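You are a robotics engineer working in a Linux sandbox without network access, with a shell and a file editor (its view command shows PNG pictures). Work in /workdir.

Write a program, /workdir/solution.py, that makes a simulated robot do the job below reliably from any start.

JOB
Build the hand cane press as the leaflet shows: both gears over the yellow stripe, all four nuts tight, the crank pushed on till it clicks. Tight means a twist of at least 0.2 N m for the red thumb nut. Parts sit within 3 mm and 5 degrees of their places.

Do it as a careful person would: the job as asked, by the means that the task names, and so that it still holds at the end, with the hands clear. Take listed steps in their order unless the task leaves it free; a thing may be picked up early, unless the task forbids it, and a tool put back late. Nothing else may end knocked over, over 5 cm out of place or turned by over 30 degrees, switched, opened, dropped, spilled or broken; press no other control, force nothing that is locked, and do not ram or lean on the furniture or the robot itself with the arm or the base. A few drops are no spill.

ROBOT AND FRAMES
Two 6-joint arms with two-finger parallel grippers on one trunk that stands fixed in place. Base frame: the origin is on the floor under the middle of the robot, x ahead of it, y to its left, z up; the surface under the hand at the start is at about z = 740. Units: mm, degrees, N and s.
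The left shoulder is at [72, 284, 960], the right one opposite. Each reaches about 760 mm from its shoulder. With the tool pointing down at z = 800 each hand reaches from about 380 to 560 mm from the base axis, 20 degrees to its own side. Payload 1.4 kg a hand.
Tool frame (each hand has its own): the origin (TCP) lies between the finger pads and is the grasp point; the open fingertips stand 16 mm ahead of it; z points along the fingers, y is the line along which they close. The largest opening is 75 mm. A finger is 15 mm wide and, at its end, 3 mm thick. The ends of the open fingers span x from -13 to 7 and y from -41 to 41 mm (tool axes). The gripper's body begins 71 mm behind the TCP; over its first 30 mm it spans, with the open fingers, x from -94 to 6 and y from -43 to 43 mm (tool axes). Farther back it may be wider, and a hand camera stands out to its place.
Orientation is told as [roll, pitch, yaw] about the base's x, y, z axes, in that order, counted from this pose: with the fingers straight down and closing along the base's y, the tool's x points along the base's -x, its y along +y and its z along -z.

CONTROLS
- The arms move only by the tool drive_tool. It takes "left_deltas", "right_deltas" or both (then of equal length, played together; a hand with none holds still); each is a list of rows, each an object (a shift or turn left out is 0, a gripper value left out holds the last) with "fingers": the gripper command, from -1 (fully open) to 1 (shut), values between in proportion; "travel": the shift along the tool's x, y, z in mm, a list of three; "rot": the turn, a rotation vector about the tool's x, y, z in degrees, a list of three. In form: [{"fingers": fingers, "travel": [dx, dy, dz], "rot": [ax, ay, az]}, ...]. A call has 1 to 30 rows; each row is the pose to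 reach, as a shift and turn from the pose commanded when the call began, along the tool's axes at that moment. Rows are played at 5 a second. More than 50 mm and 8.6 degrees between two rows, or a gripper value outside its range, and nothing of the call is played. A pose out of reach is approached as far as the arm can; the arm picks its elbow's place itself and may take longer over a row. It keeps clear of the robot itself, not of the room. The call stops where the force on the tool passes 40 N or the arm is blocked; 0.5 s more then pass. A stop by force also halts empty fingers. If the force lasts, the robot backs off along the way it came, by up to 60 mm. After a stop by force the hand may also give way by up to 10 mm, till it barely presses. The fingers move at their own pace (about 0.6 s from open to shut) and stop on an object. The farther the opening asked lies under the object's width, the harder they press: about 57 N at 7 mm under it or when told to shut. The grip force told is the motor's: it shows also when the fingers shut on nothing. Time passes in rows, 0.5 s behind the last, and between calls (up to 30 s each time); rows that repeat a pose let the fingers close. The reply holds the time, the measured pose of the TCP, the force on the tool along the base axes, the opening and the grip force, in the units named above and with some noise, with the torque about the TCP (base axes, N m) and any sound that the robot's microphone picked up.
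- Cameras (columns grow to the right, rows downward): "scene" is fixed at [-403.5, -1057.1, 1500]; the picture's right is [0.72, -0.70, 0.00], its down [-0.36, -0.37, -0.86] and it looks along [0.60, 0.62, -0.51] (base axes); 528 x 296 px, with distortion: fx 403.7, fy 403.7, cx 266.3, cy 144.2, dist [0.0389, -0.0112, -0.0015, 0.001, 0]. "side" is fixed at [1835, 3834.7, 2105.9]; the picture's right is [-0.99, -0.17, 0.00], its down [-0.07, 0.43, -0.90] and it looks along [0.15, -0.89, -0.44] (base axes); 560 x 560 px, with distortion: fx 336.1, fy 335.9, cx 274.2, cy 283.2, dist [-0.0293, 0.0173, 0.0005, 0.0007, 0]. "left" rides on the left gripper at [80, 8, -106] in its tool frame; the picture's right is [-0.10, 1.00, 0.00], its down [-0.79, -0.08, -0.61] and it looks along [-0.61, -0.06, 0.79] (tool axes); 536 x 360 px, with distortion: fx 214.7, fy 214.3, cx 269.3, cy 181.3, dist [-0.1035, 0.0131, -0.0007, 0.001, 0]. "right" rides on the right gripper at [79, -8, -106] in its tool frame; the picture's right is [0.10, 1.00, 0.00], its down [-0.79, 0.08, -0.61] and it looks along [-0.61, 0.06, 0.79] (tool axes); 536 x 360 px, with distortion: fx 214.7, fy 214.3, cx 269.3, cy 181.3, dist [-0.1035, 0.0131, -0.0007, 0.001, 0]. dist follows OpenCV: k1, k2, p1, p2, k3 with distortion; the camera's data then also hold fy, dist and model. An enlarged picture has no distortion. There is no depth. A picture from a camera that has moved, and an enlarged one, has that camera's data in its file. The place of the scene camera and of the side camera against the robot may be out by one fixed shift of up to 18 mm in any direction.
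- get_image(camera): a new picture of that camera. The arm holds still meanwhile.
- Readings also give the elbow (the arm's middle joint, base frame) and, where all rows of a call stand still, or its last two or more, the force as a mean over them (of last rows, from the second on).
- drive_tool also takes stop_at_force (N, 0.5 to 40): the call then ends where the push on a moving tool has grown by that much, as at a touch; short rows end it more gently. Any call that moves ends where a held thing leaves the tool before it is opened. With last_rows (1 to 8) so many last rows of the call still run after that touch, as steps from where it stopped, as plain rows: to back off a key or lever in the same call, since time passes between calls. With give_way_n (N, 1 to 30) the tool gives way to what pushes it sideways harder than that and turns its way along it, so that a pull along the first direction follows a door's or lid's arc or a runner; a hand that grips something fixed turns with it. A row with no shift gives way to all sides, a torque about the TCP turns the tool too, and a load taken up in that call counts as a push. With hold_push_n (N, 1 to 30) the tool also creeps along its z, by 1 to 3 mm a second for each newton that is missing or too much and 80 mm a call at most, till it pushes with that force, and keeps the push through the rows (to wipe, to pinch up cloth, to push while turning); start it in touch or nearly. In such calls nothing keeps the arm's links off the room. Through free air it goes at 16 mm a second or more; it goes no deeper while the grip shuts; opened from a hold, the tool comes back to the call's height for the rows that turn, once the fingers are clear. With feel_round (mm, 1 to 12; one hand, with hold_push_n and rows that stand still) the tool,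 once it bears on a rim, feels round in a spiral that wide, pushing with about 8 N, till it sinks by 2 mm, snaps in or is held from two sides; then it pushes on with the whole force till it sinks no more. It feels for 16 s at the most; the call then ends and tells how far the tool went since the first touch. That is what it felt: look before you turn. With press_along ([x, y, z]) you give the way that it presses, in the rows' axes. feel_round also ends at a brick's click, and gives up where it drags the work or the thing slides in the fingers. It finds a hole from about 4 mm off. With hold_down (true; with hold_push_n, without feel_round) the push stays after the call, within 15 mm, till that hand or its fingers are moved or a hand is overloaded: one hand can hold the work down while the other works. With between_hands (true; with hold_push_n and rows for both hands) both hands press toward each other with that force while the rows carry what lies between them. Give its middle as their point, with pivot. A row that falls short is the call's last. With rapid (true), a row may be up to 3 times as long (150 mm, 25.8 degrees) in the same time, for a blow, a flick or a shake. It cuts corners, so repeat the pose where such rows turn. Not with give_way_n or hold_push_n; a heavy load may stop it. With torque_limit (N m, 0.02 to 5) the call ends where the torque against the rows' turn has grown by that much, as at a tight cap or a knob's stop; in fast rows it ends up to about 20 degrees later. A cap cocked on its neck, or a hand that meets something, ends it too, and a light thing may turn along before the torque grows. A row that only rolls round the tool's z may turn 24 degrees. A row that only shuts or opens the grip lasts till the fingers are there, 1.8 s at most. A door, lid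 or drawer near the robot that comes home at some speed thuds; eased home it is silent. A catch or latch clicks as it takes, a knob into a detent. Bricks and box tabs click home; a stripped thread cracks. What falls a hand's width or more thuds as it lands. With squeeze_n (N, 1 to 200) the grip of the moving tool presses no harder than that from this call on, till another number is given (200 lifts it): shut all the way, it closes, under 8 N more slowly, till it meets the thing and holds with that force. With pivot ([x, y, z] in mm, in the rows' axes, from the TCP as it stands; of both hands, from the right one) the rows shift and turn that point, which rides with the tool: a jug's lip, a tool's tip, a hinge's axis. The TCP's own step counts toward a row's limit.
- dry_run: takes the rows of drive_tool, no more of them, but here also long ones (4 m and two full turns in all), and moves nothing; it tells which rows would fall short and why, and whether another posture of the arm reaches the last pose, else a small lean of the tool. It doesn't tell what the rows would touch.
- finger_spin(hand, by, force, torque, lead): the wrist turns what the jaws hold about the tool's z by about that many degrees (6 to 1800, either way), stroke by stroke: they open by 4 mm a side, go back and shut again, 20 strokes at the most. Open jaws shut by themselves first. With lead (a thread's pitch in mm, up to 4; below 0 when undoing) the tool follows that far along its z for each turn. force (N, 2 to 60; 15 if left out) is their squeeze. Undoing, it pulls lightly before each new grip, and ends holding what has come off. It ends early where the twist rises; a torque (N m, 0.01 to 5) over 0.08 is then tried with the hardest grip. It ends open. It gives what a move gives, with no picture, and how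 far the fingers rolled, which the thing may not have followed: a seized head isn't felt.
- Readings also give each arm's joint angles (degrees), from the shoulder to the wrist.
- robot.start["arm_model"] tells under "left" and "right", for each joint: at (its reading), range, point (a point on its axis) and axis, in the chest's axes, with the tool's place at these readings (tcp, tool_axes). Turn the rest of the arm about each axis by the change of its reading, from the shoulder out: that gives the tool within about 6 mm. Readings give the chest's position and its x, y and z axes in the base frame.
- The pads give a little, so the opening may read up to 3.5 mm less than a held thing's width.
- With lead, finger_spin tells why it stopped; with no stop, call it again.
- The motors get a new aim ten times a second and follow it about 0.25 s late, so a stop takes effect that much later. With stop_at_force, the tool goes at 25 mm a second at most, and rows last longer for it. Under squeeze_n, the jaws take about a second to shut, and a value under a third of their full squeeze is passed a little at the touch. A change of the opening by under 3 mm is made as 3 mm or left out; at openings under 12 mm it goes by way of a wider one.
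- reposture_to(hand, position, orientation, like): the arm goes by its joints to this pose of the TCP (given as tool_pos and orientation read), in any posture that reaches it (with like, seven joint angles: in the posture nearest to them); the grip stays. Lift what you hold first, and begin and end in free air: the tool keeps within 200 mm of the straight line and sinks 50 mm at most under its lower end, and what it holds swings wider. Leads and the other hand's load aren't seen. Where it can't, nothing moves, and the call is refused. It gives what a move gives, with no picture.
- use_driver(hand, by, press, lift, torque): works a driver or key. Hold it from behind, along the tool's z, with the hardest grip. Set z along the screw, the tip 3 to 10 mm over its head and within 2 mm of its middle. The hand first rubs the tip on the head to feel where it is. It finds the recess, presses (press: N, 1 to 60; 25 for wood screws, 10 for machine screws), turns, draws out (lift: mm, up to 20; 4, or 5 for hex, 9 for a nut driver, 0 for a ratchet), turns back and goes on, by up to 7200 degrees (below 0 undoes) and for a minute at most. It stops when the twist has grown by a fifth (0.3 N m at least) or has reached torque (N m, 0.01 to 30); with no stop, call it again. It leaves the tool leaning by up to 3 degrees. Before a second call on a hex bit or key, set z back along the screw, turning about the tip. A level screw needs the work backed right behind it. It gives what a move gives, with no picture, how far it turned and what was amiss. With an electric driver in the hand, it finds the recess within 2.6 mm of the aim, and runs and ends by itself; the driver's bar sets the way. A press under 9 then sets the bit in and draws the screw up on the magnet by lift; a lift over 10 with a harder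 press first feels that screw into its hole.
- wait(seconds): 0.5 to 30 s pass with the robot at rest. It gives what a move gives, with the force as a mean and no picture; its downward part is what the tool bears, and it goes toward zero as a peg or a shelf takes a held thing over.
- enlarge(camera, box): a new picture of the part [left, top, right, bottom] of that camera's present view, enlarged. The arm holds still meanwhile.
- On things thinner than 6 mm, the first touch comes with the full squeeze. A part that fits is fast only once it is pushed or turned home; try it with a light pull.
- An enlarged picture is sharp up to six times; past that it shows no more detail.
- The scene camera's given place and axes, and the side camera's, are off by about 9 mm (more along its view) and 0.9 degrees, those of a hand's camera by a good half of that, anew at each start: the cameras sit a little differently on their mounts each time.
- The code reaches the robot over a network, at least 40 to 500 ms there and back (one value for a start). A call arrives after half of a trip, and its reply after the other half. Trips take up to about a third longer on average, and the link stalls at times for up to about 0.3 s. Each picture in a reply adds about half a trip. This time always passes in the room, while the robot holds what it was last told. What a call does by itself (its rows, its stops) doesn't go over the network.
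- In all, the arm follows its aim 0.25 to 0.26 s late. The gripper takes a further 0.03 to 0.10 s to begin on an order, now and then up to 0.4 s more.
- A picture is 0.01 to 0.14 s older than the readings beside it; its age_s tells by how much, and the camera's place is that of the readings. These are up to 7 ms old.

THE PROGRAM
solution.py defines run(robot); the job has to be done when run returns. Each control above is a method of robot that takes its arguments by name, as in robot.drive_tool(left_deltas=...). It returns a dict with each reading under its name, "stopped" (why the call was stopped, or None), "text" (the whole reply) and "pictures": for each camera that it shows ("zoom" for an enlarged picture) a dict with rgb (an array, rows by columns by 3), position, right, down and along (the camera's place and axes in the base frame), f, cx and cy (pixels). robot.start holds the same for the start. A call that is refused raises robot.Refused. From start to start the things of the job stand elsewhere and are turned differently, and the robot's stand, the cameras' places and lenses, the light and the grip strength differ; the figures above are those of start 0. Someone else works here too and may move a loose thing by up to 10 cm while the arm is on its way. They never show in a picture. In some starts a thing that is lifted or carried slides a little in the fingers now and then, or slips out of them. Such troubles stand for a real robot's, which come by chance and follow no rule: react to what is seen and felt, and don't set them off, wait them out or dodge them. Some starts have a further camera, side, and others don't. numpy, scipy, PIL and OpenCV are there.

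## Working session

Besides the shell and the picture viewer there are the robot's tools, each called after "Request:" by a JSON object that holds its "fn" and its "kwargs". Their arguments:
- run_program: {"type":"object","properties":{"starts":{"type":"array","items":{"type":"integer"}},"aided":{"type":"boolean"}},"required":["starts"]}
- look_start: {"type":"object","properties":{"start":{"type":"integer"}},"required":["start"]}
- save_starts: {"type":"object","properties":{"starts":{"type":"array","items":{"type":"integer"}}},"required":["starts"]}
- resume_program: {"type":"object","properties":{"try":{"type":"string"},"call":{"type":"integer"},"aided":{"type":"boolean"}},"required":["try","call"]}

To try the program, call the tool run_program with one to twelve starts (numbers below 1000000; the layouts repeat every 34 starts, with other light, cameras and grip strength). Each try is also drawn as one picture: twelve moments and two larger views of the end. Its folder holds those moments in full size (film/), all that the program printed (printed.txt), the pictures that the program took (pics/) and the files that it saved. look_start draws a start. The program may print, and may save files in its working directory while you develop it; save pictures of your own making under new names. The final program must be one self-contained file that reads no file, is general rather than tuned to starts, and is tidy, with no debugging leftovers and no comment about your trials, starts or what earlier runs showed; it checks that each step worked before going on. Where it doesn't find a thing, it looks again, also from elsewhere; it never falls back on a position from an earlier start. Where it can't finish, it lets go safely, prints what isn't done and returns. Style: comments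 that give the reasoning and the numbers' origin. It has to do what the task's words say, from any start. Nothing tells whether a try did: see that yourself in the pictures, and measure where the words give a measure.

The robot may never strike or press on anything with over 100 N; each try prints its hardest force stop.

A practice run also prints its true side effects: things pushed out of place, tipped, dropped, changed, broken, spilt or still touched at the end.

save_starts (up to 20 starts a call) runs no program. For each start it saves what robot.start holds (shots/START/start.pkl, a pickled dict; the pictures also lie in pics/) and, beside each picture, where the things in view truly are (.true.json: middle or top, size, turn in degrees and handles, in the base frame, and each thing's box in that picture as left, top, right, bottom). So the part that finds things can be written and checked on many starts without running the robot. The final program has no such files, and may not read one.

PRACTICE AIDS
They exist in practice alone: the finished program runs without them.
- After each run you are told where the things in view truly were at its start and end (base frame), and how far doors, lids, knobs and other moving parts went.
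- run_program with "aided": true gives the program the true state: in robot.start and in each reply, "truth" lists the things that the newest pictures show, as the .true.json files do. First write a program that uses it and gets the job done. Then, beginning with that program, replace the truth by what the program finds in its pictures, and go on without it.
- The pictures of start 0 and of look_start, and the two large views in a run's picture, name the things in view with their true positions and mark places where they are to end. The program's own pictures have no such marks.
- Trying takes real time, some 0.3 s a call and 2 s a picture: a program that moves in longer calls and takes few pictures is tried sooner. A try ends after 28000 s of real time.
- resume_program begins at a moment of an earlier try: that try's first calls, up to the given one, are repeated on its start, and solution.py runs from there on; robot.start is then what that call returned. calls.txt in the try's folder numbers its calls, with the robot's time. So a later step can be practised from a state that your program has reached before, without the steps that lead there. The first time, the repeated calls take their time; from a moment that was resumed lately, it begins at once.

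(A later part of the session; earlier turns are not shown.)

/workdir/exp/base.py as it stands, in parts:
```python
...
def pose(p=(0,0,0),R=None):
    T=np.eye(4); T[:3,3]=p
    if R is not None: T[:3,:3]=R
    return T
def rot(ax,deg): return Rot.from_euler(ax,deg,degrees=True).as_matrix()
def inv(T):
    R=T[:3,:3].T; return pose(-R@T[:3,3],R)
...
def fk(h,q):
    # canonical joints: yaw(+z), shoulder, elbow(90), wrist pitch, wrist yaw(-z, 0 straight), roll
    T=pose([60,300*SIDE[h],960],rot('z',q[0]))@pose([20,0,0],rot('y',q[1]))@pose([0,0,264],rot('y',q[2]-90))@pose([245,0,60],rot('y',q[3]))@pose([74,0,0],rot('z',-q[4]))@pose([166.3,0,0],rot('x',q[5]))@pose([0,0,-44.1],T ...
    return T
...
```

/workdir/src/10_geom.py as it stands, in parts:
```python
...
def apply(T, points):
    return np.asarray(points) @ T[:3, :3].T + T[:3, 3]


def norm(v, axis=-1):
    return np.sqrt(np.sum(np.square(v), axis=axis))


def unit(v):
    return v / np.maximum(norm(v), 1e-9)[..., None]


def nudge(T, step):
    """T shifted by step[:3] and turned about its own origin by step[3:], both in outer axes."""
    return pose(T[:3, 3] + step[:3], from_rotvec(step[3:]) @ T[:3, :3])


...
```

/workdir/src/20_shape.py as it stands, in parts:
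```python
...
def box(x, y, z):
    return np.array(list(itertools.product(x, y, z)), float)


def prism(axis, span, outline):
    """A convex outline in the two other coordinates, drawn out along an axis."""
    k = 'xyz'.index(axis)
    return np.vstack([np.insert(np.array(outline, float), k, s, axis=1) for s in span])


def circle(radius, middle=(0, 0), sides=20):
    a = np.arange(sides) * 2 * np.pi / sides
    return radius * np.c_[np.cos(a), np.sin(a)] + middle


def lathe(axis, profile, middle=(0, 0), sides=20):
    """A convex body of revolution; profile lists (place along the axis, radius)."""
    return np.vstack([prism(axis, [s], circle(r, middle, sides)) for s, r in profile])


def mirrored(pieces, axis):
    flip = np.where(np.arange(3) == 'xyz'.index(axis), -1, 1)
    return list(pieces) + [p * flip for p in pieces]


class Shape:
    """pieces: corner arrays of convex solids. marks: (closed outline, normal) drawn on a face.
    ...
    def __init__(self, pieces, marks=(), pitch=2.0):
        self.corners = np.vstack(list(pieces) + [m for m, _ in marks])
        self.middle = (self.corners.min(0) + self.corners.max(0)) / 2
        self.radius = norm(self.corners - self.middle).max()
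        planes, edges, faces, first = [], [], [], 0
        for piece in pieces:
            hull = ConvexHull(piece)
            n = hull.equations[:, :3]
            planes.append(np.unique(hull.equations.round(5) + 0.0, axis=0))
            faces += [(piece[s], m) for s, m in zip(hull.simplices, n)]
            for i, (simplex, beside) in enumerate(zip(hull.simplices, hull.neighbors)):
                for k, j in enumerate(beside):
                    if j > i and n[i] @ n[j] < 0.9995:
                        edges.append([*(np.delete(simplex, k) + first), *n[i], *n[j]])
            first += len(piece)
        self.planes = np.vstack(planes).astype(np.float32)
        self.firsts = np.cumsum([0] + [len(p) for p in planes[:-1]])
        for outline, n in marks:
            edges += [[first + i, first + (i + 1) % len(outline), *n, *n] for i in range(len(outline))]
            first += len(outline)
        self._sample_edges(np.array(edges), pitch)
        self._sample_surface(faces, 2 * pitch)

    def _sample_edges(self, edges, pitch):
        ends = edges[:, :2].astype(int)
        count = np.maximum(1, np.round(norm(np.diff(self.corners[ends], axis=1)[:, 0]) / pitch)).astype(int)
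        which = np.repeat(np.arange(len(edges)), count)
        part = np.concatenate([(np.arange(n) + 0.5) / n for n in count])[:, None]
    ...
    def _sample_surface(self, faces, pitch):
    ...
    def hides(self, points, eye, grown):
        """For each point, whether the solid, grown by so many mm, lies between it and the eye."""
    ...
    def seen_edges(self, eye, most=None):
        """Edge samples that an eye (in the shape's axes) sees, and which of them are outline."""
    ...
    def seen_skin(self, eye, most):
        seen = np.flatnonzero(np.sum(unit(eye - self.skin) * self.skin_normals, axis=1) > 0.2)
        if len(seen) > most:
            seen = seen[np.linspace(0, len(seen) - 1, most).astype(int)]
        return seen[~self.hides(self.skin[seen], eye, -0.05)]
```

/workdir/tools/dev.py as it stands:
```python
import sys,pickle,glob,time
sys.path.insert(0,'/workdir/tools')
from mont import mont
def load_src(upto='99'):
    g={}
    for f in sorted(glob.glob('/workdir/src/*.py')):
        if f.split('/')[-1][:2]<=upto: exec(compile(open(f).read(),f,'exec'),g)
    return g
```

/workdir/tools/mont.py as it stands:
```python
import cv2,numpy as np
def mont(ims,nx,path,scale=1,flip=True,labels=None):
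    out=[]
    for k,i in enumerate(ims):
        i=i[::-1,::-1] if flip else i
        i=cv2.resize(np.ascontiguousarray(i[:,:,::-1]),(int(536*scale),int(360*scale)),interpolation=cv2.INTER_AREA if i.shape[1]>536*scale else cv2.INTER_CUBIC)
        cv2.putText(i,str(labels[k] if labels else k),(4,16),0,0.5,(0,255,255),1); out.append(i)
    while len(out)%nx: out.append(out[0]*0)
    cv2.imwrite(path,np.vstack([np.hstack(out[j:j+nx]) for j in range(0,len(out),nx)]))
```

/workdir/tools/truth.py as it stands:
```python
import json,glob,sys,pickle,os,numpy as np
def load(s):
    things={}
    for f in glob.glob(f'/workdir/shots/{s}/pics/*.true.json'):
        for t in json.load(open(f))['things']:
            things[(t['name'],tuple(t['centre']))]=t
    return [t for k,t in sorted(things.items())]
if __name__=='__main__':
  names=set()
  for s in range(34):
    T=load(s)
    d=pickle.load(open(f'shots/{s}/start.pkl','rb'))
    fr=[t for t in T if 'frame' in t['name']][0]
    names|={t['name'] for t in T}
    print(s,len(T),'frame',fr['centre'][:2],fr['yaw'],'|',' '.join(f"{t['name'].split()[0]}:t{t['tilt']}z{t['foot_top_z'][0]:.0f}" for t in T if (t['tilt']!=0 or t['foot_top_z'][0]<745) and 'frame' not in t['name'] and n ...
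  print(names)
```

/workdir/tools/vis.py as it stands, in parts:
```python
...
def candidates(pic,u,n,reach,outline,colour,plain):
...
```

View /workdir/view/a.png

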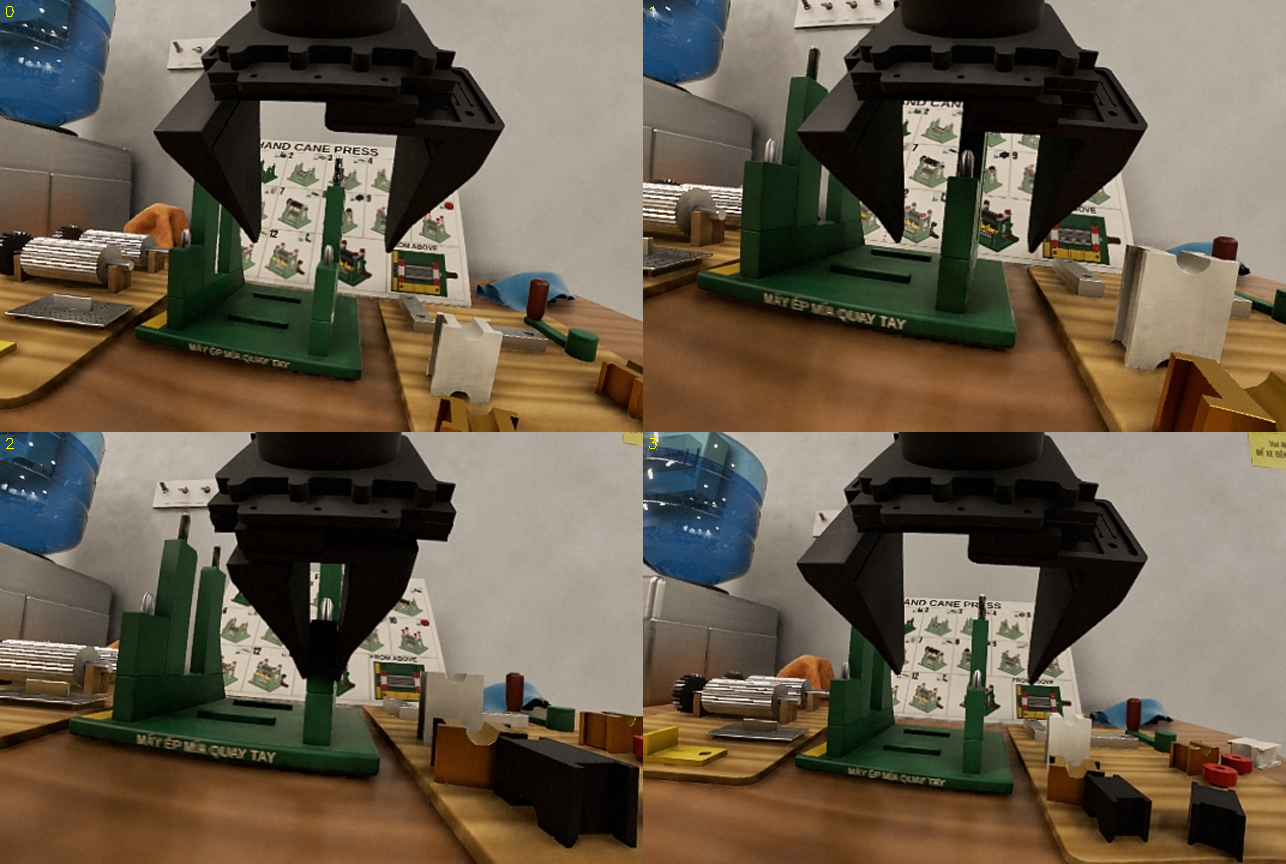

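```bash
cd /workdir; python3 - <<'E'
import sys,pickle,numpy as np
sys.path.insert(0,'tools')
from truth import load
seen=set()
for t in load(6)+load(19):
    if t['name'] in seen: continue
    seen.add(t['name']); print({k:v for k,v in t.items() if k!='box'})
for s in (0,1,5,11):
    d=pickle.load(open(f'shots/{s}/start.pkl','rb')); print(d['chest position'],d['left_tool_pos'],d['right_tool_pos'])
print(d.keys()); print({k:v for k,v in d['pictures']['left'].items() if k!='rgb'})
print(d['arm_model']['right'])
print(pickle.load(open('/tmp/frfit2.pkl','rb'))[0] if True else '')
print(pickle.load(open('/tmp/fingP.pkl','rb')))
E
cat /tmp/fing.py
```

```text
{'name': 'black top block', 'centre': [414.0, -89.0, 761.0], 'size': [25.0, 40.0, 26.0], 'yaw': 29.0, 'tilt': 0, 'foot_top_z': [748.0, 774.0]}
{'name': 'brass bearing block', 'centre': [474.0, -91.0, 762.0], 'size': [25.0, 40.0, 28.0], 'yaw': -67.0, 'tilt': 0, 'foot_top_z': [748.0, 776.0]}
{'name': 'clamp bridge', 'centre': [664.0, -155.0, 755.0], 'size': [22.0, 88.0, 14.0], 'yaw': -90.0, 'tilt': 0, 'foot_top_z': [748.0, 762.0]}
{'name': 'feed plate', 'centre': [447.0, 316.0, 760.0], 'size': [148.0, 31.0, 24.0], 'yaw': -78.0, 'tilt': 0, 'foot_top_z': [748.0, 772.0]}
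{'name': 'hand press frame', 'centre': [612.0, 88.0, 831.0], 'size': [200.0, 160.0, 182.0], 'yaw': -90.0, 'tilt': 0, 'foot_top_z': [740.0, 922.0]}
{'name': 'juice pan', 'centre': [428.0, 419.0, 761.0], 'size': [108.0, 58.0, 26.0], 'yaw': 17.0, 'tilt': 0, 'foot_top_z': [748.0, 774.0]}
{'name': 'long-shafted roller', 'centre': [690.0, 363.0, 780.0], 'size': [53.0, 53.0, 197.0], 'yaw': -158.0, 'tilt': 90, 'foot_top_z': [753.0, 806.0]}
{'name': 'pulp strainer', 'centre': [536.0, 264.0, 758.0], 'size': [98.0, 48.0, 21.0], 'yaw': -78.0, 'tilt': 0, 'foot_top_z': [748.0, 769.0]}
{'name': 'red thumb nut', 'centre': [413.0, -254.0, 756.0], 'size': [25.0, 25.0, 16.0], 'yaw': 167.0, 'tilt': 0, 'foot_top_z': [748.0, 764.0]}
{'name': 'short-shafted roller', 'centre': [599.0, 357.0, 780.0], 'size': [53.0, 53.0, 172.0], 'yaw': -69.0, 'tilt': 90, 'foot_top_z': [753.0, 806.0]}
{'name': 'white spacer block', 'centre': [510.0, -147.0, 775.0], 'size': [25.0, 40.0, 54.0], 'yaw': 149.0, 'tilt': 0, 'foot_top_z': [748.0, 802.0]}
[0.1, 0.0, 960.1] [271.2, -22.5, 992.4] [291.1, -364.2, 1015.9]
[0.0, 0.0, 959.9] [267.6, 455.6, 1025.9] [256.1, -469.4, 988.2]
[0.0, 0.1, 960.0] [267.3, 454.7, 1014.4] [258.3, -472.1, 993.2]
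[0.1, 0.1, 960.0] [300.2, 260.2, 990.1] [304.7, -390.8, 985.4]
dict_keys(['stopped', 'text', 'time', 'left_tool_pos', 'left_orientation', 'left_contact_force', 'left_ft_torque', 'left_opening', 'left_finger_force', 'left_joint angles', 'left_elbow', 'right_tool_pos', 'right_orientation', 'right_contact_force', 'right_ft_torque', 'right_opening', 'right_finger_force', 'right_joint angles', 'right_elbow', 'chest position', 'chest axes', 'pictures', 'arm_model'])
{'position': array([ 219.1,  268.3, 1095.2]), 'right': array([0.0987, 0.9951, 0.0073]), 'down': array([ 0.7781, -0.0818,  0.6228]), 'along': array([ 0.6202, -0.0558, -0.7824]), 'f': 214.7, 'cx': 269.3, 'cy': 181.3, 'fy': 214.3, 'dist': array([-0.1035,  0.0131, -0.0007,  0.001 ,  0.    ]), 'model': 'radial', 'age_s': 0.041}
{'at': [-17.08, 6.82, 0.0, 96.19, 77.18, 90.63, -16.81], 'range': [[-148.0, 173.0], [-88.0, 118.0], [0.0, 0.0], [2.0, 175.0], [-88.0, 88.0], [2.0, 178.0], [-118.0, 118.0]], 'point': [[60.0, -300.0, -40.9], [79.1, -305.8, 0.0], [79.1, -305.8, 0.0], [109.1, -315.1, 262.1], [350.2, -389.1, 265.4], [387.7, -400.7, 191.3], [349.7, -389.4, 156.1]], 'axis': [[0.0, 0.0, 1.0], [0.2937, 0.9559, 0.0], [0.0, 0.0, 0.0], [0.2937, 0.9559, 0.0], [0.2937, 0.9559, 0.0], [-0.9559, 0.2937, 0.0034], [-0.0065, -0.0096, -0.9999]], 'slides': [False, False, False, False, False, False, False], 'tcp': [304.9, -390.5, 25.4], 'tool_axes': [[-1.0, 0.0048, 0.0064], [0.0047, 0.9999, -0.0096], [-0.0065, -0.0096, -0.9999]]}
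{'bh': np.float64(11.739399434350139), 'cx': 65, 'ct': np.float64(7.801640540862487), 'wy0': np.float64(-72.59742231382411), 'wy1': np.float64(72.56233088512022), 'wz': np.float64(41.331209027756444), 'py0': np.float64(16.629612065237865), 'py1': np.float64(42.26140076789585), 'pz': 152, 'ch': np.float64(4.587400035172588), 'pierz': np.float64(84.69829088683754), 'piny': np.float64(-59.735302730221825), 'pinz': np.float64(101.88166333846154), 'pinr': np.float64(4.033771946482201), 'gz': np.float64(87.17850695721404), 'gy': np.float64(58.5299893580839), 'sy': np.float64(30.41888697514741), 'sr': np.float64(3.837520126062534), 'rx': np.float64(30.59654764724361), 'ry0': np.float64(28.122758157179813), 'ry1': np.float64(34.41754280332673), 'rz': np.float64(14.92878174243722), 'yx0': np.float64(-97.56964132437616), 'yx1': np.float64(-78.62973015804077), 'yy': np.float64(76.25958481384487), 'bx': np.float64(100.58560183189012), 'by': np.float64(79.33988317963998), 'b0': np.float64(-0.029050857931517682), 'sz': np.float64(180.91637796038776), 'sc': np.float64(0.6411827637148004), 'sc2': np.float64(0.732146764834717), 'pc': np.float64(4.331545236827688), 'pc2': np.float64(1.9661283655470347)}
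{'lo0': np.float64(-3.6265897004195002), 'hi0': np.float64(7.548196955484977), 't0': np.float64(2.4661422737799708), 'tl0': np.float64(-0.04986302606947554), 'y0': 0, 'lo1': np.float64(-12.684952409284493), 'hi1': np.float64(7.705240101338836), 't1': np.float64(4.170772955146006), 'tl1': np.float64(1.050397501511811), 'y1': 0, 'lo2': np.float64(-26.863084605843685), 'hi2': np.float64(8.158162268007525), 't2': np.float64(7.1490976838760485), 'tl2': np.float64(5.471218897455283), 'y2': np.float64(0.7295877337931421), 'lo3': np.float64(-42.54581877699891), 'hi3': np.float64(8.717316572083936), 't3': np.float64(14.730750661851951), 'tl3': np.float64(12.141702215994542), 'y3': np.float64(1.7994813433521237), 'lo4': np.float64(-63.05280199202054), 'hi4': np.float64(7.823315401845749), 't4': np.float64(23.34676508580009), 'tl4': np.float64(21.453381235142846), 'y4': np.float64(1.4941119165993795), 'lo5': np.float64(-93.5186660307432), 'hi5': np.float64(8.36759958289221), 't5': np.float64(28.066188195168394), 'tl5': np.float64(25.575028213822634), 'y5': np.float64(0.9002441934566386), 'z1': np.float64(6.383313307514262), 'z2': np.float64(-11.095485043417568), 'z0': 16, 'z3': -30, 'z4': -48, 'z5': -62}
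sys_=__import__('sys'); sys_.path.insert(0,'/workdir/tools'); sys_.path.insert(0,'/workdir/exp')
from dev import *
import base
globals().update(load_src('20')); exec(open('/workdir/tools/vis.py').read())
np.set_printoptions(precision=2,suppress=True,linewidth=200)
Z=[16,4,-12,-30,-48,-62]
P={}
for i,(lo,hi,t,tl) in enumerate([(-4,4,2.5,2.5),(-13,5,5,5),(-21,6,9,8),(-34,7,17,12),(-55,8,25,15),(-80,8,31,16)]):
    P.update({f'lo{i}':lo,f'hi{i}':hi,f't{i}':t,f'tl{i}':tl,f'y{i}':0})
P['z1']=4;P['z2']=-12;P['z0']=16;P['z3']=-30;P['z4']=-48;P['z5']=-62
def finger(P,w):
    sec=[np.array([(P[f'lo{i}'],w/2+P[f'y{i}'],P[f'z{i}']),(P[f'hi{i}'],w/2+P[f'y{i}'],P[f'z{i}']),(P[f'hi{i}'],w/2+P[f't{i}'],P[f'z{i}']),(P[f'lo{i}'],w/2+P[f'tl{i}'],P[f'z{i}'])]) for i in range(6)]
    return mirrored([np.vstack(sec[i:i+2]) for i in range(5)],'y'),[]
builds={}
def B(w): return builds.setdefault(round(w),lambda P,w=w:finger(P,w))
body=Shape([box((-94,8),(-45,45),(-100,-66))])
groups=[]
for run in ('010_start1','010_start16'):
    L=pickle.load(open(f'/workdir/runs/{run}/shots.pkl','rb'))
    for h in ('right','left'):
        vs=[]
        for s in L:
            if s['tag']=='fing' and s['h']==h and s['r'][h+'_opening']>5:
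                T=base.readT(s['r'],h); vs.append((Picture(s['pic'],inv(T)@camT(s['pic'])),B(s['r'][h+'_opening']),[(body,np.eye(4),3)]))
        for v in vs: v[0].camera=vs[0][0].camera
        groups.append([np.eye(4),vs,np.eye(4),(4,0.5)])
    for s in L:
        if s['tag']=='grip':
            T=base.readT(s['r'],'right'); pic=Picture(s['pic'],inv(T)@camT(s['pic']))
            S=Shape(*finger(P,75)); sc,d=search(pic,S,np.eye(4),50,None,None)
            groups.append([swing(pic,np.eye(4),d),[(pic,B(75),[])],np.eye(4),(20,4)])
groupfit(P,[],groups,2,(20,14,8))
free=[k for k in P if k not in('z0','z3','z4','z5','y0','y1')]
groupfit(P,free,groups,5,(12,8),prior=1.5)
groupfit(P,free,groups,5,(6,4),prior=1.5)
for g in groups: print(gap(np.eye(4),g[0]))
def ov(g,k=0):
    pic,b,_=g[1][k]; im=(255*np.clip(pic.rgb/140,0,1)**0.55).astype(np.uint8); return overlay(pic,Shape(*b(P),pitch=1),g[0],im)
mont([ov(groups[0]),ov(groups[1],2),ov(groups[2]),ov(groups[3]),ov(groups[4]),ov(groups[5])],3,'/workdir/view/a.png',flip=False)
pickle.dump(P,open('/tmp/fingP.pkl','wb'))
```

```bash
cd /workdir; cat > src/30_kin.py <<'E'
# ----------------------------------------------------------------------------
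# Arm kinematics. Lengths and ranges are those of robot.start['arm_model'].
# Joints: shoulder yaw, shoulder pitch, elbow, wrist pitch, wrist yaw, roll.
# ----------------------------------------------------------------------------
SIDES = {'left': 1, 'right': -1}
SHOULDER_Z = 960.0
UPPER_ARM, FOREARM, FOREARM_BEND = 264.0, np.hypot(245, 60), np.arctan2(60, 245)
WRIST, HAND, TCP_OFF_AXIS = 74.0, 166.3, 44.1
TOOL_AXES = np.array([[0, 0, 1.0], [0, 1, 0], [-1, 0, 0]])
TOOL_DOWN = np.diag([-1.0, 1, -1])
LOWEST = np.array([-100.0, -60, 22, -88, -88, -118])      # the elbow is straight at 14 degrees
HIGHEST = np.array([100.0, 110, 160, 88, 88, 118])


def shoulder(side):
    return np.array([60.0, 300.0 * side, SHOULDER_Z])


def wrist_point(q):
    """Reach and height of the wrist's pitch joint, from the shoulder's pitch joint."""
    a = np.radians(q[..., 1])
    b = a + np.radians(q[..., 2]) - FOREARM_BEND
    return UPPER_ARM * np.sin(a) + FOREARM * np.sin(b), UPPER_ARM * np.cos(a) + FOREARM * np.cos(b)


def two_links(reach, height):
    """Shoulder pitch and elbow for a wrist point; out of reach the arm is straight."""
    cosine = (reach ** 2 + height ** 2 - UPPER_ARM ** 2 - FOREARM ** 2) / (2 * UPPER_ARM * FOREARM)
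    e = np.arccos(np.clip(cosine, -1, 1))
    a = np.arctan2(reach, height) - np.arctan2(FOREARM * np.sin(e), UPPER_ARM + FOREARM * np.cos(e))
    return np.degrees(a), np.degrees(e + FOREARM_BEND)


def forward(side, q):
    """Tool pose for joint angles; takes stacks too."""
    q = np.asarray(q, float)
    pitch = q[..., 1] + q[..., 2] + q[..., 3] - 90
    reach, height = wrist_point(q)
    reach, height = reach + 20 + WRIST * np.cos(np.radians(pitch)), height - WRIST * np.sin(np.radians(pitch))
    yaw = rot('z', q[..., 0])
    R = yaw @ rot('y', pitch) @ rot('z', -q[..., 4]) @ rot('x', q[..., 5]) @ TOOL_AXES
    T = np.zeros(q.shape[:-1] + (4, 4))
    T[..., :3, :3], T[..., 3, 3] = R, 1
    T[..., :3, 3] = (shoulder(side) + yaw[..., 0] * reach[..., None] + UP * height[..., None]
                     + HAND * R[..., 2] + TCP_OFF_AXIS * R[..., 0])
    return T


def joints(side, T):
    """Joint angles for a tool pose; takes stacks too. See slack() for whether they can be had."""
    R = T[..., :3, :3]
    w = T[..., :3, 3] - HAND * R[..., 2] - TCP_OFF_AXIS * R[..., 0] - shoulder(side)
    yaw = np.degrees(np.arctan2(w[..., 1], w[..., 0]))
    R = rot('z', -yaw) @ R
    swing = -np.degrees(np.arcsin(np.clip(R[..., 1, 2], -1, 1)))
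    pitch = np.arctan2(-R[..., 2, 2], R[..., 0, 2])
    a, e = two_links(norm(w[..., :2]) - 20 - WRIST * np.cos(pitch), w[..., 2] + WRIST * np.sin(pitch))
    pitch = np.degrees(pitch)
    M = rot('z', swing) @ rot('y', -pitch) @ R @ TOOL_AXES.T
    return np.stack([yaw, a, e, pitch - a - e + 90, swing, np.degrees(np.arctan2(M[..., 2, 1], M[..., 1, 1]))], -1)


def slack(q):
    """Degrees to the nearest joint limit; the elbow counts a third, as it swings fast near full reach."""
    room = np.minimum(q - LOWEST, HIGHEST - q)
    room[..., 2] /= 3
    return room.min(-1)


def raised(q, height):
    """The posture with the wrist at least this high above the shoulder, drawn in if it must be."""
    reach, now = wrist_point(q)
    if height <= now:
        return q
    out = q.copy()
    out[1:3] = two_links(min(reach, np.sqrt(495 ** 2 - height ** 2)), height)
    out[3] = np.clip(q[1:4].sum() - out[1:3].sum(), -80, 80)
    return out


E
python3 - <<'E'
import sys; sys.path.insert(0,'/workdir/tools'); sys.path.insert(0,'/workdir/exp')
from dev import *
import base
globals().update(load_src('30'))
np.set_printoptions(precision=2,suppress=True,linewidth=200)
q=np.array([20,30,80,40,-25,70.])
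print(np.abs(forward(1,q)-base.fk('left',q)).max(), joints(1,forward(1,q[None])))
def tool(az,tilt,roll=0): return rot('z',az)@rot('y',-tilt)@TOOL_DOWN@rot('z',roll)
# reach: for each frame position, range of tilts that work for right arm at both cheeks
for x0 in (400,445,495,560):
  for y0 in (-17,40,90,140,190):
    out=[]
    for h,dy in ((-1,-64),(-1,64),(1,-64),(1,64)):
        tl=[t for t in range(0,80,5) if min(slack(joints(h,pose((x0,y0+dy,z),tool(0,t)))) for z in (865,945))>4]
        best=max((sum(slack(joints(h,pose((x0+30,y0+dy,925),tool(a,t))))>4 for a in range(-150,151,5))*5,-t) for t in range(0,50,5))
        out.append(f'{"R" if h<0 else "L"}{dy:+d}: tilt {tl[0] if tl else "-"}..{tl[-1] if tl else "-"} nut {best[0]}@{-best[1]}')
    print(x0,y0,' | '.join(out))
E
```

```text
2.220446049250313e-16 [[ 20.  30.  80.  40. -25.  70.]]
400 -17 R-64: tilt 0..75 nut 235@5 | R+64: tilt 15..75 nut 155@45 | L-64: tilt 25..75 nut 140@45 | L+64: tilt 5..75 nut 235@5
400 40 R-64: tilt 5..75 nut 200@10 | R+64: tilt 30..75 nut 130@45 | L-64: tilt 15..75 nut 160@35 | L+64: tilt 0..65 nut 240@0
400 90 R-64: tilt 15..75 nut 160@35 | R+64: tilt 50..75 nut 95@45 | L-64: tilt 5..75 nut 205@10 | L+64: tilt 0..55 nut 240@0
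400 140 R-64: tilt 25..75 nut 145@45 | R+64: tilt 65..75 nut 50@45 | L-64: tilt 0..75 nut 235@5 | L+64: tilt 0..50 nut 240@0
400 190 R-64: tilt 40..75 nut 115@45 | R+64: tilt -..- nut 0@0 | L-64: tilt 0..60 nut 235@0 | L+64: tilt 0..45 nut 240@0
445 -17 R-64: tilt 5..75 nut 170@10 | R+64: tilt 25..75 nut 135@45 | L-64: tilt 35..75 nut 120@45 | L+64: tilt 10..75 nut 160@25
445 40 R-64: tilt 15..75 nut 160@45 | R+64: tilt 40..75 nut 105@45 | L-64: tilt 20..75 nut 140@40 | L+64: tilt 5..75 nut 205@10
445 90 R-64: tilt 20..75 nut 140@45 | R+64: tilt 55..75 nut 70@45 | L-64: tilt 15..75 nut 160@40 | L+64: tilt 5..65 nut 235@5
445 140 R-64: tilt 35..75 nut 120@45 | R+64: tilt 70..75 nut 0@0 | L-64: tilt 10..75 nut 170@15 | L+64: tilt 0..60 nut 240@0
445 190 R-64: tilt 45..75 nut 90@45 | R+64: tilt -..- nut 0@0 | L-64: tilt 5..75 nut 235@5 | L+64: tilt 0..55 nut 240@0
495 -17 R-64: tilt 15..75 nut 150@45 | R+64: tilt 35..75 nut 100@45 | L-64: tilt 45..75 nut 85@45 | L+64: tilt 20..75 nut 140@45
495 40 R-64: tilt 25..75 nut 135@45 | R+64: tilt 50..75 nut 65@45 | L-64: tilt 30..75 nut 115@45 | L+64: tilt 15..75 nut 155@45
495 90 R-64: tilt 30..75 nut 115@45 | R+64: tilt 60..75 nut 0@0 | L-64: tilt 25..75 nut 135@45 | L+64: tilt 10..75 nut 160@25
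495 140 R-64: tilt 40..75 nut 85@45 | R+64: tilt 75..75 nut 0@0 | L-64: tilt 15..75 nut 150@45 | L+64: tilt 10..75 nut 170@20
495 190 R-64: tilt 55..75 nut 40@45 | R+64: tilt -..- nut 0@0 | L-64: tilt 10..75 nut 155@30 | L+64: tilt 5..70 nut 180@10
560 -17 R-64: tilt 30..75 nut 110@45 | R+64: tilt 50..75 nut 30@45 | L-64: tilt 55..75 nut 0@0 | L+64: tilt 35..75 nut 95@45
560 40 R-64: tilt 35..75 nut 90@45 | R+64: tilt 60..75 nut 0@0 | L-64: tilt 45..75 nut 55@45 | L+64: tilt 30..75 nut 115@45
560 90 R-64: tilt 45..75 nut 55@45 | R+64: tilt 75..75 nut 0@0 | L-64: tilt 35..75 nut 90@45 | L+64: tilt 25..75 nut 125@45
560 140 R-64: tilt 55..75 nut 0@0 | R+64: tilt -..- nut 0@0 | L-64: tilt 30..75 nut 110@45 | L+64: tilt 20..75 nut 135@45
560 190 R-64: tilt 65..75 nut 0@0 | R+64: tilt -..- nut 0@0 | L-64: tilt 25..75 nut 120@45 | L+64: tilt 20..75 nut 135@40
```

```bash
cd /workdir; cat > src/40_models.py <<'E'
# ----------------------------------------------------------------------------
# The kit. Sizes were measured in enlarged pictures of the parts.
# Press axes: origin under the middle of the base, x along the rollers to the
# crank, y away from the feed side, z up. Each part's axes are those of the
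# press when it is in its place, with the origin in its middle.
# ----------------------------------------------------------------------------
TABLE_Z = 740.0
BOARD = 8.0           # thickness of the two boards that the parts lie on
CHEEK_X = 64.5        # middle of a cheek
STUD_Y, STUD_TOP, POST_TOP = 30.3, 182.0, 152.5
PIN_Y, PIN_TOP, PIER_TOP = -59.7, 102.0, 85.0


def face_circle(axis, place, radius, middle, facing):
    return prism(axis, [place], circle(radius, middle, 16)), np.eye(3)['xyz'.index(axis)] * facing


def frame_shape():
    x = (CHEEK_X - 8, CHEEK_X + 8)
    post = prism('x', x, [(16.5, 41.5), (42.4, 41.5), (42.4, POST_TOP), (21, POST_TOP), (16.5, POST_TOP - 4.5)])
    stud = lathe('z', [(POST_TOP, 4), (STUD_TOP - 0.7, 4), (STUD_TOP, 3.3)], (CHEEK_X, STUD_Y), 16)
    pin = lathe('z', [(PIER_TOP, 4), (PIN_TOP - 4.3, 4), (PIN_TOP, 2)], (CHEEK_X, PIN_Y), 16)
    wall = prism('x', x, [(-72.6, 12), (72.6, 12), (58.5, 41.5), (-72.6, 41.5)])
    pier = box(x, (-72.6, -42.4), (41.5, PIER_TOP))
    gusset = prism('x', x, [(42.4, 41.5), (58.5, 41.5), (42.4, 87)])
    cheek = mirrored([post, stud], 'y') + [pin, wall, pier, gusset]
    rails = mirrored([box((-30.5, 30.5), (28.2, 34.4), (12, 15))], 'y')
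    stripe = np.array([(-97.5, -76, 12), (-78.6, -76, 12), (-78.6, 76, 12), (-97.5, 76, 12)], float)
    return Shape(mirrored(cheek, 'x') + rails + [box((-100, 100), (-80, 80), (0, 12))], [(stripe, UP)], 3.0)


def block_shape(half, saddle_up, saddle_down):
    """A web between the posts with a flange on each face, and half-round saddles for the shafts."""
    a = np.radians([0, 22.5, 45, 67.5, 90])
    ys, depths = [*(7.5 * np.sin(a)), 15.5], [*(7.5 * np.cos(a)), 0]
    slices = [prism('x', (-12.5, 12.5), [(ys[k], z) for k in (i, i + 1) for z in
                                        (half - saddle_up * depths[k], saddle_down * depths[k] - half)])
              for i in range(5)]
    return Shape(mirrored(slices + mirrored([box((8.7, 12.5), (15.5, 20), (-half, half))], 'x'), 'y'), pitch=1.0)


def bridge_shape():
    holes = [face_circle('z', 7 * s, 4.8, (0, STUD_Y * t), s) for s in (1, -1) for t in (1, -1)]
    return Shape([box((-11, 11), (-44, 44), (-7, 7))], holes, 1.5)


def nut_shape():
    return Shape([lathe('z', [(-8, 12.2), (8, 12.2)], sides=24)], [face_circle('z', 8 * s, 4, (0, 0), s) for s in (1, -1)], 1.0)


def feed_shape():
    holes = [face_circle('z', z, 4.8, (CHEEK_X * t, 0), s) for s, z in ((1, -7), (-1, -12)) for t in (1, -1)]
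    return Shape([box((-74, 74), (-15.5, 15.5), (-12, -7))] + mirrored([box((18, 24), (-15.5, 15.5), (-7, 12))], 'x'), holes, 1.5)


def pan_shape():
    def wall(low, high):
        return np.array([(*p, -13) for p in low] + [(*p, 13) for p in high])
    side = wall(itertools.product((-52.5, 52.5), (25.4, 27)), itertools.product((-54, 54), (27.2, 28.8)))
    end = wall(itertools.product((50.9, 52.5), (-27, 27)), itertools.product((52.4, 54), (-28.8, 28.8)))
    return Shape(mirrored([side], 'y') + mirrored([end], 'x') + [box((-52.5, 52.5), (-27, 27), (-13, -11.5))], pitch=1.5)


def strainer_shape():
    feet = mirrored(mirrored([box((38, 42), (14, 18), (-10.5, -4))], 'x'), 'y')
    return Shape([box((-49, 49), (-24, 24), (-4, -2.5)), box((-20, 20), (-1.5, 1.5), (-2.5, 10.5))] + feet, pitch=1.5)


def roller_shape(end):
    return Shape([lathe('x', [(-92, 26.5), (-80, 26.5)], sides=32), lathe('x', [(-51, 23), (51, 23)], sides=32),
                  lathe('x', [(-80, 7), (end - 1, 7), (end, 6)], sides=16)], [face_circle('x', -92, 7, (0, 0), -1)])


def crank_shape():
    """The origin is the mouth of the socket; the arm hangs down."""
    return Shape([lathe('x', [(0, 11.5), (22, 11.5)], sides=24), box((0.8, 7.1), (-6.7, 6.7), (-65, 0)),
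                  lathe('x', [(1, 9.5), (9.8, 9.5)], (0, -65)), lathe('x', [(9.8, 7), (20, 9.5), (52, 9.5), (56, 7)], (0, -65))],
                 [face_circle('x', 0, 7.5, (0, 0), -1)], 1.5)


# One finger in tool axes, from its inner face: z, lowest x, highest x, thickness at these two, set-back.
FINGER = np.array([(16, -3.6, 7.6, 1.0, 2.5, 0), (6.4, -12.7, 7.7, 1.1, 4.2, 0), (-11, -26.9, 8.2, 5.5, 7.2, 0.7),
                   (-30, -42.6, 8.7, 12.1, 14.7, 1.8), (-48, -63, 7.8, 21.5, 23.4, 1.5), (-62, -93.5, 8.4, 25.6, 28, 0.9)])


def finger_pieces(opening):
    cuts = [np.array([(lo, back, z), (hi, back, z), (hi, t_hi, z), (lo, t_lo, z)]) + (0, opening / 2, 0)
            for z, lo, hi, t_lo, t_hi, back in FINGER]
    return [np.vstack(cuts[i:i + 2]) for i in range(len(cuts) - 1)]


E
cat > src/50_vision.py <<'E'
# ----------------------------------------------------------------------------
# Pictures, and fitting a shape's edges to them
# ----------------------------------------------------------------------------
def camera_pose(data):
    u, _, v = np.linalg.svd(np.array([data['right'], data['down'], data['along']]).T)
    return pose(data['position'], u @ v)


def sample(image, u):
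    u = np.atleast_3d(u.astype(np.float32)) if u.ndim == 3 else u.astype(np.float32)[None]
    return cv2.remap(image, u[..., 0], u[..., 1], cv2.INTER_LINEAR, borderMode=cv2.BORDER_REPLICATE)


class Picture:
    """An enlarged (so undistorted) picture. camera: its best known pose; screens: what hides the view."""

    def __init__(self, data, camera, screens=()):
        self.camera, self.eye, self.screens = camera, camera[:3, 3], list(screens)
        self.f, self.middle = data['f'], np.array([data['cx'], data['cy']])
        self.rgb = cv2.GaussianBlur(data['rgb'].astype(np.float32), (0, 0), 0.9)
        self.size = np.array(self.rgb.shape[1::-1])
        self.gx = cv2.Sobel(self.rgb, cv2.CV_32F, 1, 0, ksize=3, scale=1 / 8)
        self.gy = cv2.Sobel(self.rgb, cv2.CV_32F, 0, 1, ksize=3, scale=1 / 8)
        self.maps = {}

    def project(self, points):
        X = (points - self.eye) @ self.camera[:3, :3]
        depth = np.maximum(X[..., 2], 1.0)
        return X[..., :2] / depth[..., None] * self.f + self.middle, depth

    def ray(self, u):
        x = (np.asarray(u) - self.middle) / self.f
        return np.concatenate([x, np.ones_like(x[..., :1])], -1) @ self.camera[:3, :3].T

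    def on_level(self, u, z):
        ray = self.ray(u)
        return self.eye + ray * ((z - self.eye[2]) / np.minimum(ray[..., 2], -0.02))[..., None]

    def inside(self, u, margin=2):
        return np.all((u >= margin) & (u <= self.size - 1 - margin), axis=-1)

    def shows(self, points, screens=()):
        u, depth = self.project(points)
        seen = self.inside(u) & (depth > 20)
        for shape, T, grown in (*self.screens, *screens):
            back = inv(T)
            seen[seen] = ~shape.hides(apply(back, points[seen]), apply(back, self.eye), grown)
        return seen

    def colour(self, name):
        if name not in self.maps:
            r, g, b = (self.rgb + 6).transpose(2, 0, 1)
            if name == 'green':
                self.maps[name] = np.clip((np.minimum(g / r, g / b * 1.1) - 1.1) / 0.2, 0, 1).astype(np.float32)
            else:
                self.maps[name] = np.clip((80 - np.maximum(r, g)) / 20, 0, 1).astype(np.float32)
        return self.maps[name]

    def shrunk(self, image, scale):
        return cv2.resize(image, None, fx=scale, fy=scale, interpolation=cv2.INTER_AREA)

    def ridges(self, scale):
        """Edge strength in 8 directions, shrunk and smeared so that a rough guess still meets it."""
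        fine = min(1.0, 3 * scale)
        rgb = self.shrunk(self.rgb, fine)
        gx, gy = [cv2.Sobel(rgb, cv2.CV_32F, *d, ksize=3, scale=1 / 8) / (rgb + 25) for d in ((1, 0), (0, 1))]
        xx, xy, yy = (gx * gx).sum(2), (gx * gy).sum(2), (gy * gy).sum(2)
        maps = []
        for a in np.arange(8) * np.pi / 8:
            along = np.maximum(np.cos(a) ** 2 * xx + np.sin(2 * a) * xy + np.sin(a) ** 2 * yy, 0)
            e = np.maximum(np.sqrt(along) - 1.5 * np.sqrt(np.maximum(xx + yy - along, 0)), 0)
            e = cv2.dilate((e / (e + 0.04)).astype(np.float32), np.ones((5, 5)))
            maps.append(cv2.resize(e, self.shrunk(self.rgb, scale).shape[1::-1], interpolation=cv2.INTER_AREA))
        return np.array(maps)


class Edges:
    """A shape's edge samples that a picture should show, with the picture's edges near each."""

    def __init__(self, picture, shape, T, reach, colour=None, screens=(), most=400):
        k, outline = shape.seen_edges(apply(inv(T), picture.eye), most)
        X = apply(T, shape.points[k])
        u, depth = picture.project(X)
        tangent = picture.project(X + 0.1 * shape.tangents[k] @ T[:3, :3].T)[0] - u
        keep = picture.shows(X, screens) & (norm(tangent) * depth / picture.f > 0.025)
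        self.share = keep.mean() if len(k) else 0.0
        self.index, self.outline, self.X, self.u, depth, tangent = [a[keep] for a in (k, outline, X, u, depth, unit(tangent))]
        self.count = len(self.index)
        if not self.count:
            return
        n = np.c_[tangent[:, 1], -tangent[:, 0]]
        out = picture.project(self.X + 0.1 * (shape.n1 + shape.n2)[self.index] @ T[:3, :3].T)[0] - self.u
        self.n = n * np.where(np.sum(out * n, axis=1) < 0, -1, 1)[:, None]
        x = (self.u - picture.middle) / picture.f
        # Pixels along the normal for each mm and degree that the shape is nudged.
        J = (np.c_[self.n, -np.sum(self.n * x, axis=1)] * (picture.f / depth)[:, None]) @ picture.camera[:3, :3].T
        self.J = np.c_[J, np.radians(np.cross(self.X - T[:3, 3], J))]
        self._search(picture, reach, colour, shape.plain[self.index])

    def _search(self, picture, reach, colour, plain):
        steps = np.arange(-reach - 1, reach + 2)
        n = self.n[:, None].astype(np.float32)
        grid = self.u[:, None] + steps[:, None] * n
        gx, gy = sample(picture.gx, grid), sample(picture.gy, grid)
        along, across = gx * n[..., :1] + gy * n[..., 1:], gx * n[..., 1:] - gy * n[..., :1]
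        # The place of an edge comes from the plain gradient, its weight from the contrast.
        size = norm(along)
        a, b, c = size[:, :-2], size[:, 1:-1], size[:, 2:]
        peak = (b >= a) & (b > c)
        offset = steps[1:-1] + np.where(peak, 0.5 * (a - c) / np.minimum(a - 2 * b + c, -1e-6), 0)
        level = sample(picture.rgb, grid) + 25
        e = np.maximum(norm(along / level) - 1.2 * norm(across / level) - 0.004, 0)[:, 1:-1] * peak
        weight = e / (e + 0.04)
        if colour:
            inner, outer = [sample(picture.colour(colour), grid[:, 1:-1] + s * n) for s in (-3, 3)]
            suits = np.where(self.outline[:, None], inner * (1 - 0.5 * outer), np.minimum(inner, outer))
            weight = weight * np.where(plain[:, None], 0.1 + 0.9 * suits, 1)
        best = np.argsort(-weight, axis=1)[:, :4]
        self.offset, self.weight = np.take_along_axis(offset, best, 1), np.take_along_axis(weight, best, 1)

    def solve(self, widths, stiffness, pull):
        """The nudge that best lays the samples on edges, each choosing softly among its candidates."""
        step = np.zeros(6)
        for width in widths:
            p = self.weight * np.exp(-0.5 * ((self.offset - (self.J @ step)[:, None]) / width) ** 2)
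            total = p.sum(1)
            self.met = total / (total + 0.1)
            self.aim = (p * self.offset).sum(1) / (total + 1e-9)
            self.trust = 0.2 * self.met / width ** 2      # neighbouring samples err alike: one in five counts
            self.information = (self.J.T * self.trust) @ self.J
            step = np.linalg.solve(self.information + stiffness, (self.J.T * self.trust) @ self.aim + stiffness @ pull)
        return step


def springs(mm, degrees, axes=None):
    """Stiffness of a belief about a pose that is good to so many mm and degrees along the given axes."""
    K = np.diag(1 / np.r_[np.broadcast_to(mm, 3), np.broadcast_to(degrees, 3)] ** 2.0)
    if axes is None:
        return K
    R = np.kron(np.eye(2), axes)
    return R @ K @ R.T


def fit(picture, shape, T, stiffness, reaches, colour=None, screens=(), belief=None, most=400):
    """Refines pose T. Returns it with the share of its visible edges that were met, and those edges."""
    belief = T if belief is None else belief
    for reach in reaches:
        edges = Edges(picture, shape, T, reach, colour, screens, most)
        if edges.count < 20:
            return T, 0.0, edges
        T = nudge(T, edges.solve(np.geomspace(reach / 2, max(reach / 5, 0.9), 4), stiffness, gap(T, belief)))
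    return T, edges.met.mean(), edges


def guesses(picture, shape, colour, poses, window, count, grain=0.1):
    """Slides each pose over the picture by up to window radii; returns the best few that differ.

    The score adds edges met and the part's colour inside its outline, less that colour just outside.
    """
    middles = poses[:, :3, :3] @ shape.middle + poses[:, :3, 3]
    radius = shape.radius * picture.f / np.median(picture.project(middles)[1])
    scale = min(1.0, 1 / (grain * radius))
    half = int(np.ceil(window * radius * scale))
    tint = picture.shrunk(picture.colour(colour), scale)
    maps = np.concatenate([picture.ridges(scale), tint[None]])
    maps = np.pad((maps * 255).astype(np.uint8), ((0, 0), (2 * half + 1,) * 2, (2 * half + 1,) * 2), constant_values=40)
    windows = np.lib.stride_tricks.sliding_window_view(maps, (2 * half + 1,) * 2, axis=(1, 2))

    def project(points):
        return (picture.project(points @ poses[:, :3, :3].transpose(0, 2, 1) + poses[:, None, :3, 3])[0] + 0.5) * scale - 0.5

    def mean(layer, u):
        x, y = [np.clip(np.round(u[..., k]).astype(int) + half + 1, 0, windows.shape[2 - k] - 1) for k in (0, 1)]
        return windows[layer, y, x].sum(1, dtype=np.uint16) / (255.0 * u.shape[1])

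    views = [shape.view(d) for d in np.einsum('nji,nj->ni', poses[:, :3, :3], picture.eye - middles)]
    edge, rim, skin = [np.array(a) for a in zip(*views)]
    u = project(shape.points[edge])
    t = project(shape.points[edge] + shape.tangents[edge]) - u
    score = mean(np.round(np.arctan2(-t[..., 0], t[..., 1]) * 8 / np.pi).astype(int) % 8, u)
    u = project(shape.points[rim])
    out = unit(project(shape.points[rim] + shape.n1[rim] + shape.n2[rim]) - u)
    score += 0.4 * mean(8, project(shape.skin[skin])) + 0.4 * (mean(8, u - out) - mean(8, u + 1.5 * out))
    score = score.reshape(len(poses), -1)
    found = []
    for i in np.argsort(-score.max(1))[:20 * count]:
        slid = np.array(np.divmod(score[i].argmax(), 2 * half + 1))[::-1] - half
        T = poses[i].copy()
        T[:3, 3] += picture.on_level(picture.project(middles[i])[0] + slid / scale, middles[i, 2]) - middles[i]
        if all(norm(apply(T, shape.probes) - apply(other, shape.probes)).max() > 0.3 * shape.radius for other in found):
            found.append(T)
        if len(found) == count:
            break
    return found


E
python3 - <<'E'
import re
s=open('/workdir/src/20_shape.py').read()
s=s.replace("""        self._sample_surface(faces, 2 * pitch)

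""","""        self._sample_surface(faces, 2 * pitch)
        self.plain = np.ones(len(self.points), bool)      # edges that have the part's own colour
        self.probes = box(*zip(self.corners.min(0), self.corners.max(0)))
        self.views = {}

""")
s=s.replace("""        return seen[~self.hides(self.skin[seen], eye, -0.05)]
""","""        return seen[~self.hides(self.skin[seen], eye, -0.05)]

    def view(self, direction):
        \"\"\"Even draws of the edge, outline and surface samples seen from about this direction.\"\"\"
        key = tuple(np.round(unit(direction) * 4).astype(int))
        if key not in self.views:
            eye = self.middle + unit(np.array(key) + (0.03, 0.05, 0.07)) * (200 + 2 * self.radius)
            edges, outline = self.seen_edges(eye, 150)
            self.views[key] = [a[np.linspace(0, len(a) - 1, n).astype(int)] for a, n in
                               ((edges, 64), (edges[outline], 32), (self.seen_skin(eye, 80), 24))]
        return self.views[key]
""")
open('/workdir/src/20_shape.py','w').write(s)
E
cat > tools/dev.py <<'E'
import sys,pickle,glob,time,os
os.environ['OPENBLAS_NUM_THREADS']='1'
sys.path.insert(0,'/workdir/tools')
from mont import mont
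import numpy as np, cv2
np.set_printoptions(precision=2,suppress=True,linewidth=200)
def load_src(upto='99',g=None):
    g={} if g is None else g
    for f in sorted(glob.glob('/workdir/src/*.py')):
        if f.split('/')[-1][:2]<=upto: exec(compile(open(f).read(),f,'exec'),g)
    def overlay(pic,S,T,im=None,col=(255,0,255),screens=(),gamma=0.8):
        if im is None: im=(255*np.clip(pic.rgb/255,0,1)**gamma).astype(np.uint8)
        k,_=S.seen_edges(g['apply'](g['inv'](T),pic.eye)); X=g['apply'](T,S.points[k]); X=X[pic.shows(X,screens)]
        for a,b in pic.project(X)[0].round().astype(int): cv2.circle(im,(int(a),int(b)),0,col)
        return im
    g['overlay']=overlay
    return g
E
cat > /tmp/t1.py <<'E'
import sys; sys.path.insert(0,'/workdir/tools')
from dev import *
load_src('50',globals())
t=time.time(); S=frame_shape(); print(time.time()-t,len(S.points),len(S.skin))
S.plain=(S.points[:,2]<POST_TOP+.1)&~((S.points[:,2]>PIER_TOP+.1)&(S.points[:,1]<-50))&(S.points[:,0]>-75)
ims=[]
for run in ('009_start1','009_start11'):
  L=pickle.load(open(f'/workdir/runs/{run}/shots.pkl','rb'))
  for s in [s for s in L if s['tag']=='frame'][::3]:
    t=time.time()
    pic=Picture(s['pic'],camera_pose(s['pic']))
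    m=pic.colour('green')>0.5; n,lab,st,c=cv2.connectedComponentsWithStats(m.astype(np.uint8)); i=1+st[1:,4].argmax()
    poses=np.array([pose(pic.on_level(c[i],TABLE_Z+60+dz)-(0,0,60),rot('z',a)) for a in range(-180,180,8) for dz in (-30,0,30)])
    G=guesses(pic,S,'green',poses,0.4,5,0.04); t1=time.time()-t
    R=[fit(pic,S,T,springs(30,6),(24,16,10,6,4),'green',most=250) for T in G]
    print([round(r[1],2) for r in R],t1,time.time()-t)
    T=max(R,key=lambda r:r[1])[0]; ims.append(overlay(pic,S,T))
mont(ims[:12],3,'/workdir/view/a.png',0.9)
E
python3 /tmp/t1.py
```

```text
0.09235334396362305 2688 3850
[np.float64(0.32), np.float64(0.21), np.float64(0.28), np.float64(0.28), np.float64(0.4)] 0.08037996292114258 0.21189069747924805
[np.float64(0.58), np.float64(0.28), np.float64(0.71), np.float64(0.28), np.float64(0.58)] 0.05692267417907715 0.18227100372314453
[np.float64(0.53), np.float64(0.69), np.float64(0.28), np.float64(0.41), np.float64(0.31)] 0.02838873863220215 0.15233731269836426
[np.float64(0.71), np.float64(0.26), np.float64(0.24), np.float64(0.56), np.float64(0.24)] 0.03369331359863281 0.1652519702911377
[np.float64(0.61), np.float64(0.36), np.float64(0.29), np.float64(0.3), np.float64(0.27)] 0.0943295955657959 0.21500515937805176
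[np.float64(0.32), np.float64(0.29), np.float64(0.35), np.float64(0.22), np.float64(0.22)] 0.030208349227905273 0.16150212287902832
[np.float64(0.72), np.float64(0.29), np.float64(0.39), np.float64(0.33), np.float64(0.37)] 0.029767751693725586 0.1553957462310791
[np.float64(0.71), np.float64(0.59), np.float64(0.6), np.float64(0.27), np.float64(0.6)] 0.029706478118896484 0.15636682510375977
[np.float64(0.35), np.float64(0.3), np.float64(0.25), np.float64(0.43), np.float64(0.36)] 0.025000810623168945 0.14581537246704102
[np.float64(0.57), np.float64(0.69), np.float64(0.27), np.float64(0.41), np.float64(0.3)] 0.03709101676940918 0.1645948886871338
[np.float64(0.55), np.float64(0.31), np.float64(0.23), np.float64(0.27), np.float64(0.38)] 0.06171727180480957 0.25021839141845703
[np.float64(0.38), np.float64(0.5), np.float64(0.29), np.float64(0.25), np.float64(0.41)] 0.0323946475982666 0.1605210304260254
[np.float64(0.41), np.float64(0.48), np.float64(0.29), np.float64(0.26), np.float64(0.29)] 0.024750232696533203 0.15212607383728027
[np.float64(0.71), np.float64(0.24), np.float64(0.55), np.float64(0.33), np.float64(0.27)] 0.024730920791625977 0.1500556468963623
[np.float64(0.28), np.float64(0.25), np.float64(0.25), np.float64(0.28), np.float64(0.39)] 0.027548789978027344 0.14640569686889648
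[np.float64(0.6), np.float64(0.25), np.float64(0.24), np.float64(0.23), np.float64(0.23)] 0.02600860595703125 0.15549802780151367
[np.float64(0.37), np.float64(0.51), np.float64(0.45), np.float64(0.35), np.float64(0.3)] 0.0299074649810791 0.16548395156860352
[np.float64(0.69), np.float64(0.36), np.float64(0.37), np.float64(0.34), np.float64(0.59)] 0.025721311569213867 0.16288018226623535
[np.float64(0.71), np.float64(0.71), np.float64(0.47), np.float64(0.6), np.float64(0.41)] 0.025928735733032227 0.15662598609924316
[np.float64(0.3), np.float64(0.27), np.float64(0.31), np.float64(0.26), np.float64(0.24)] 0.028205156326293945 0.15685391426086426
```

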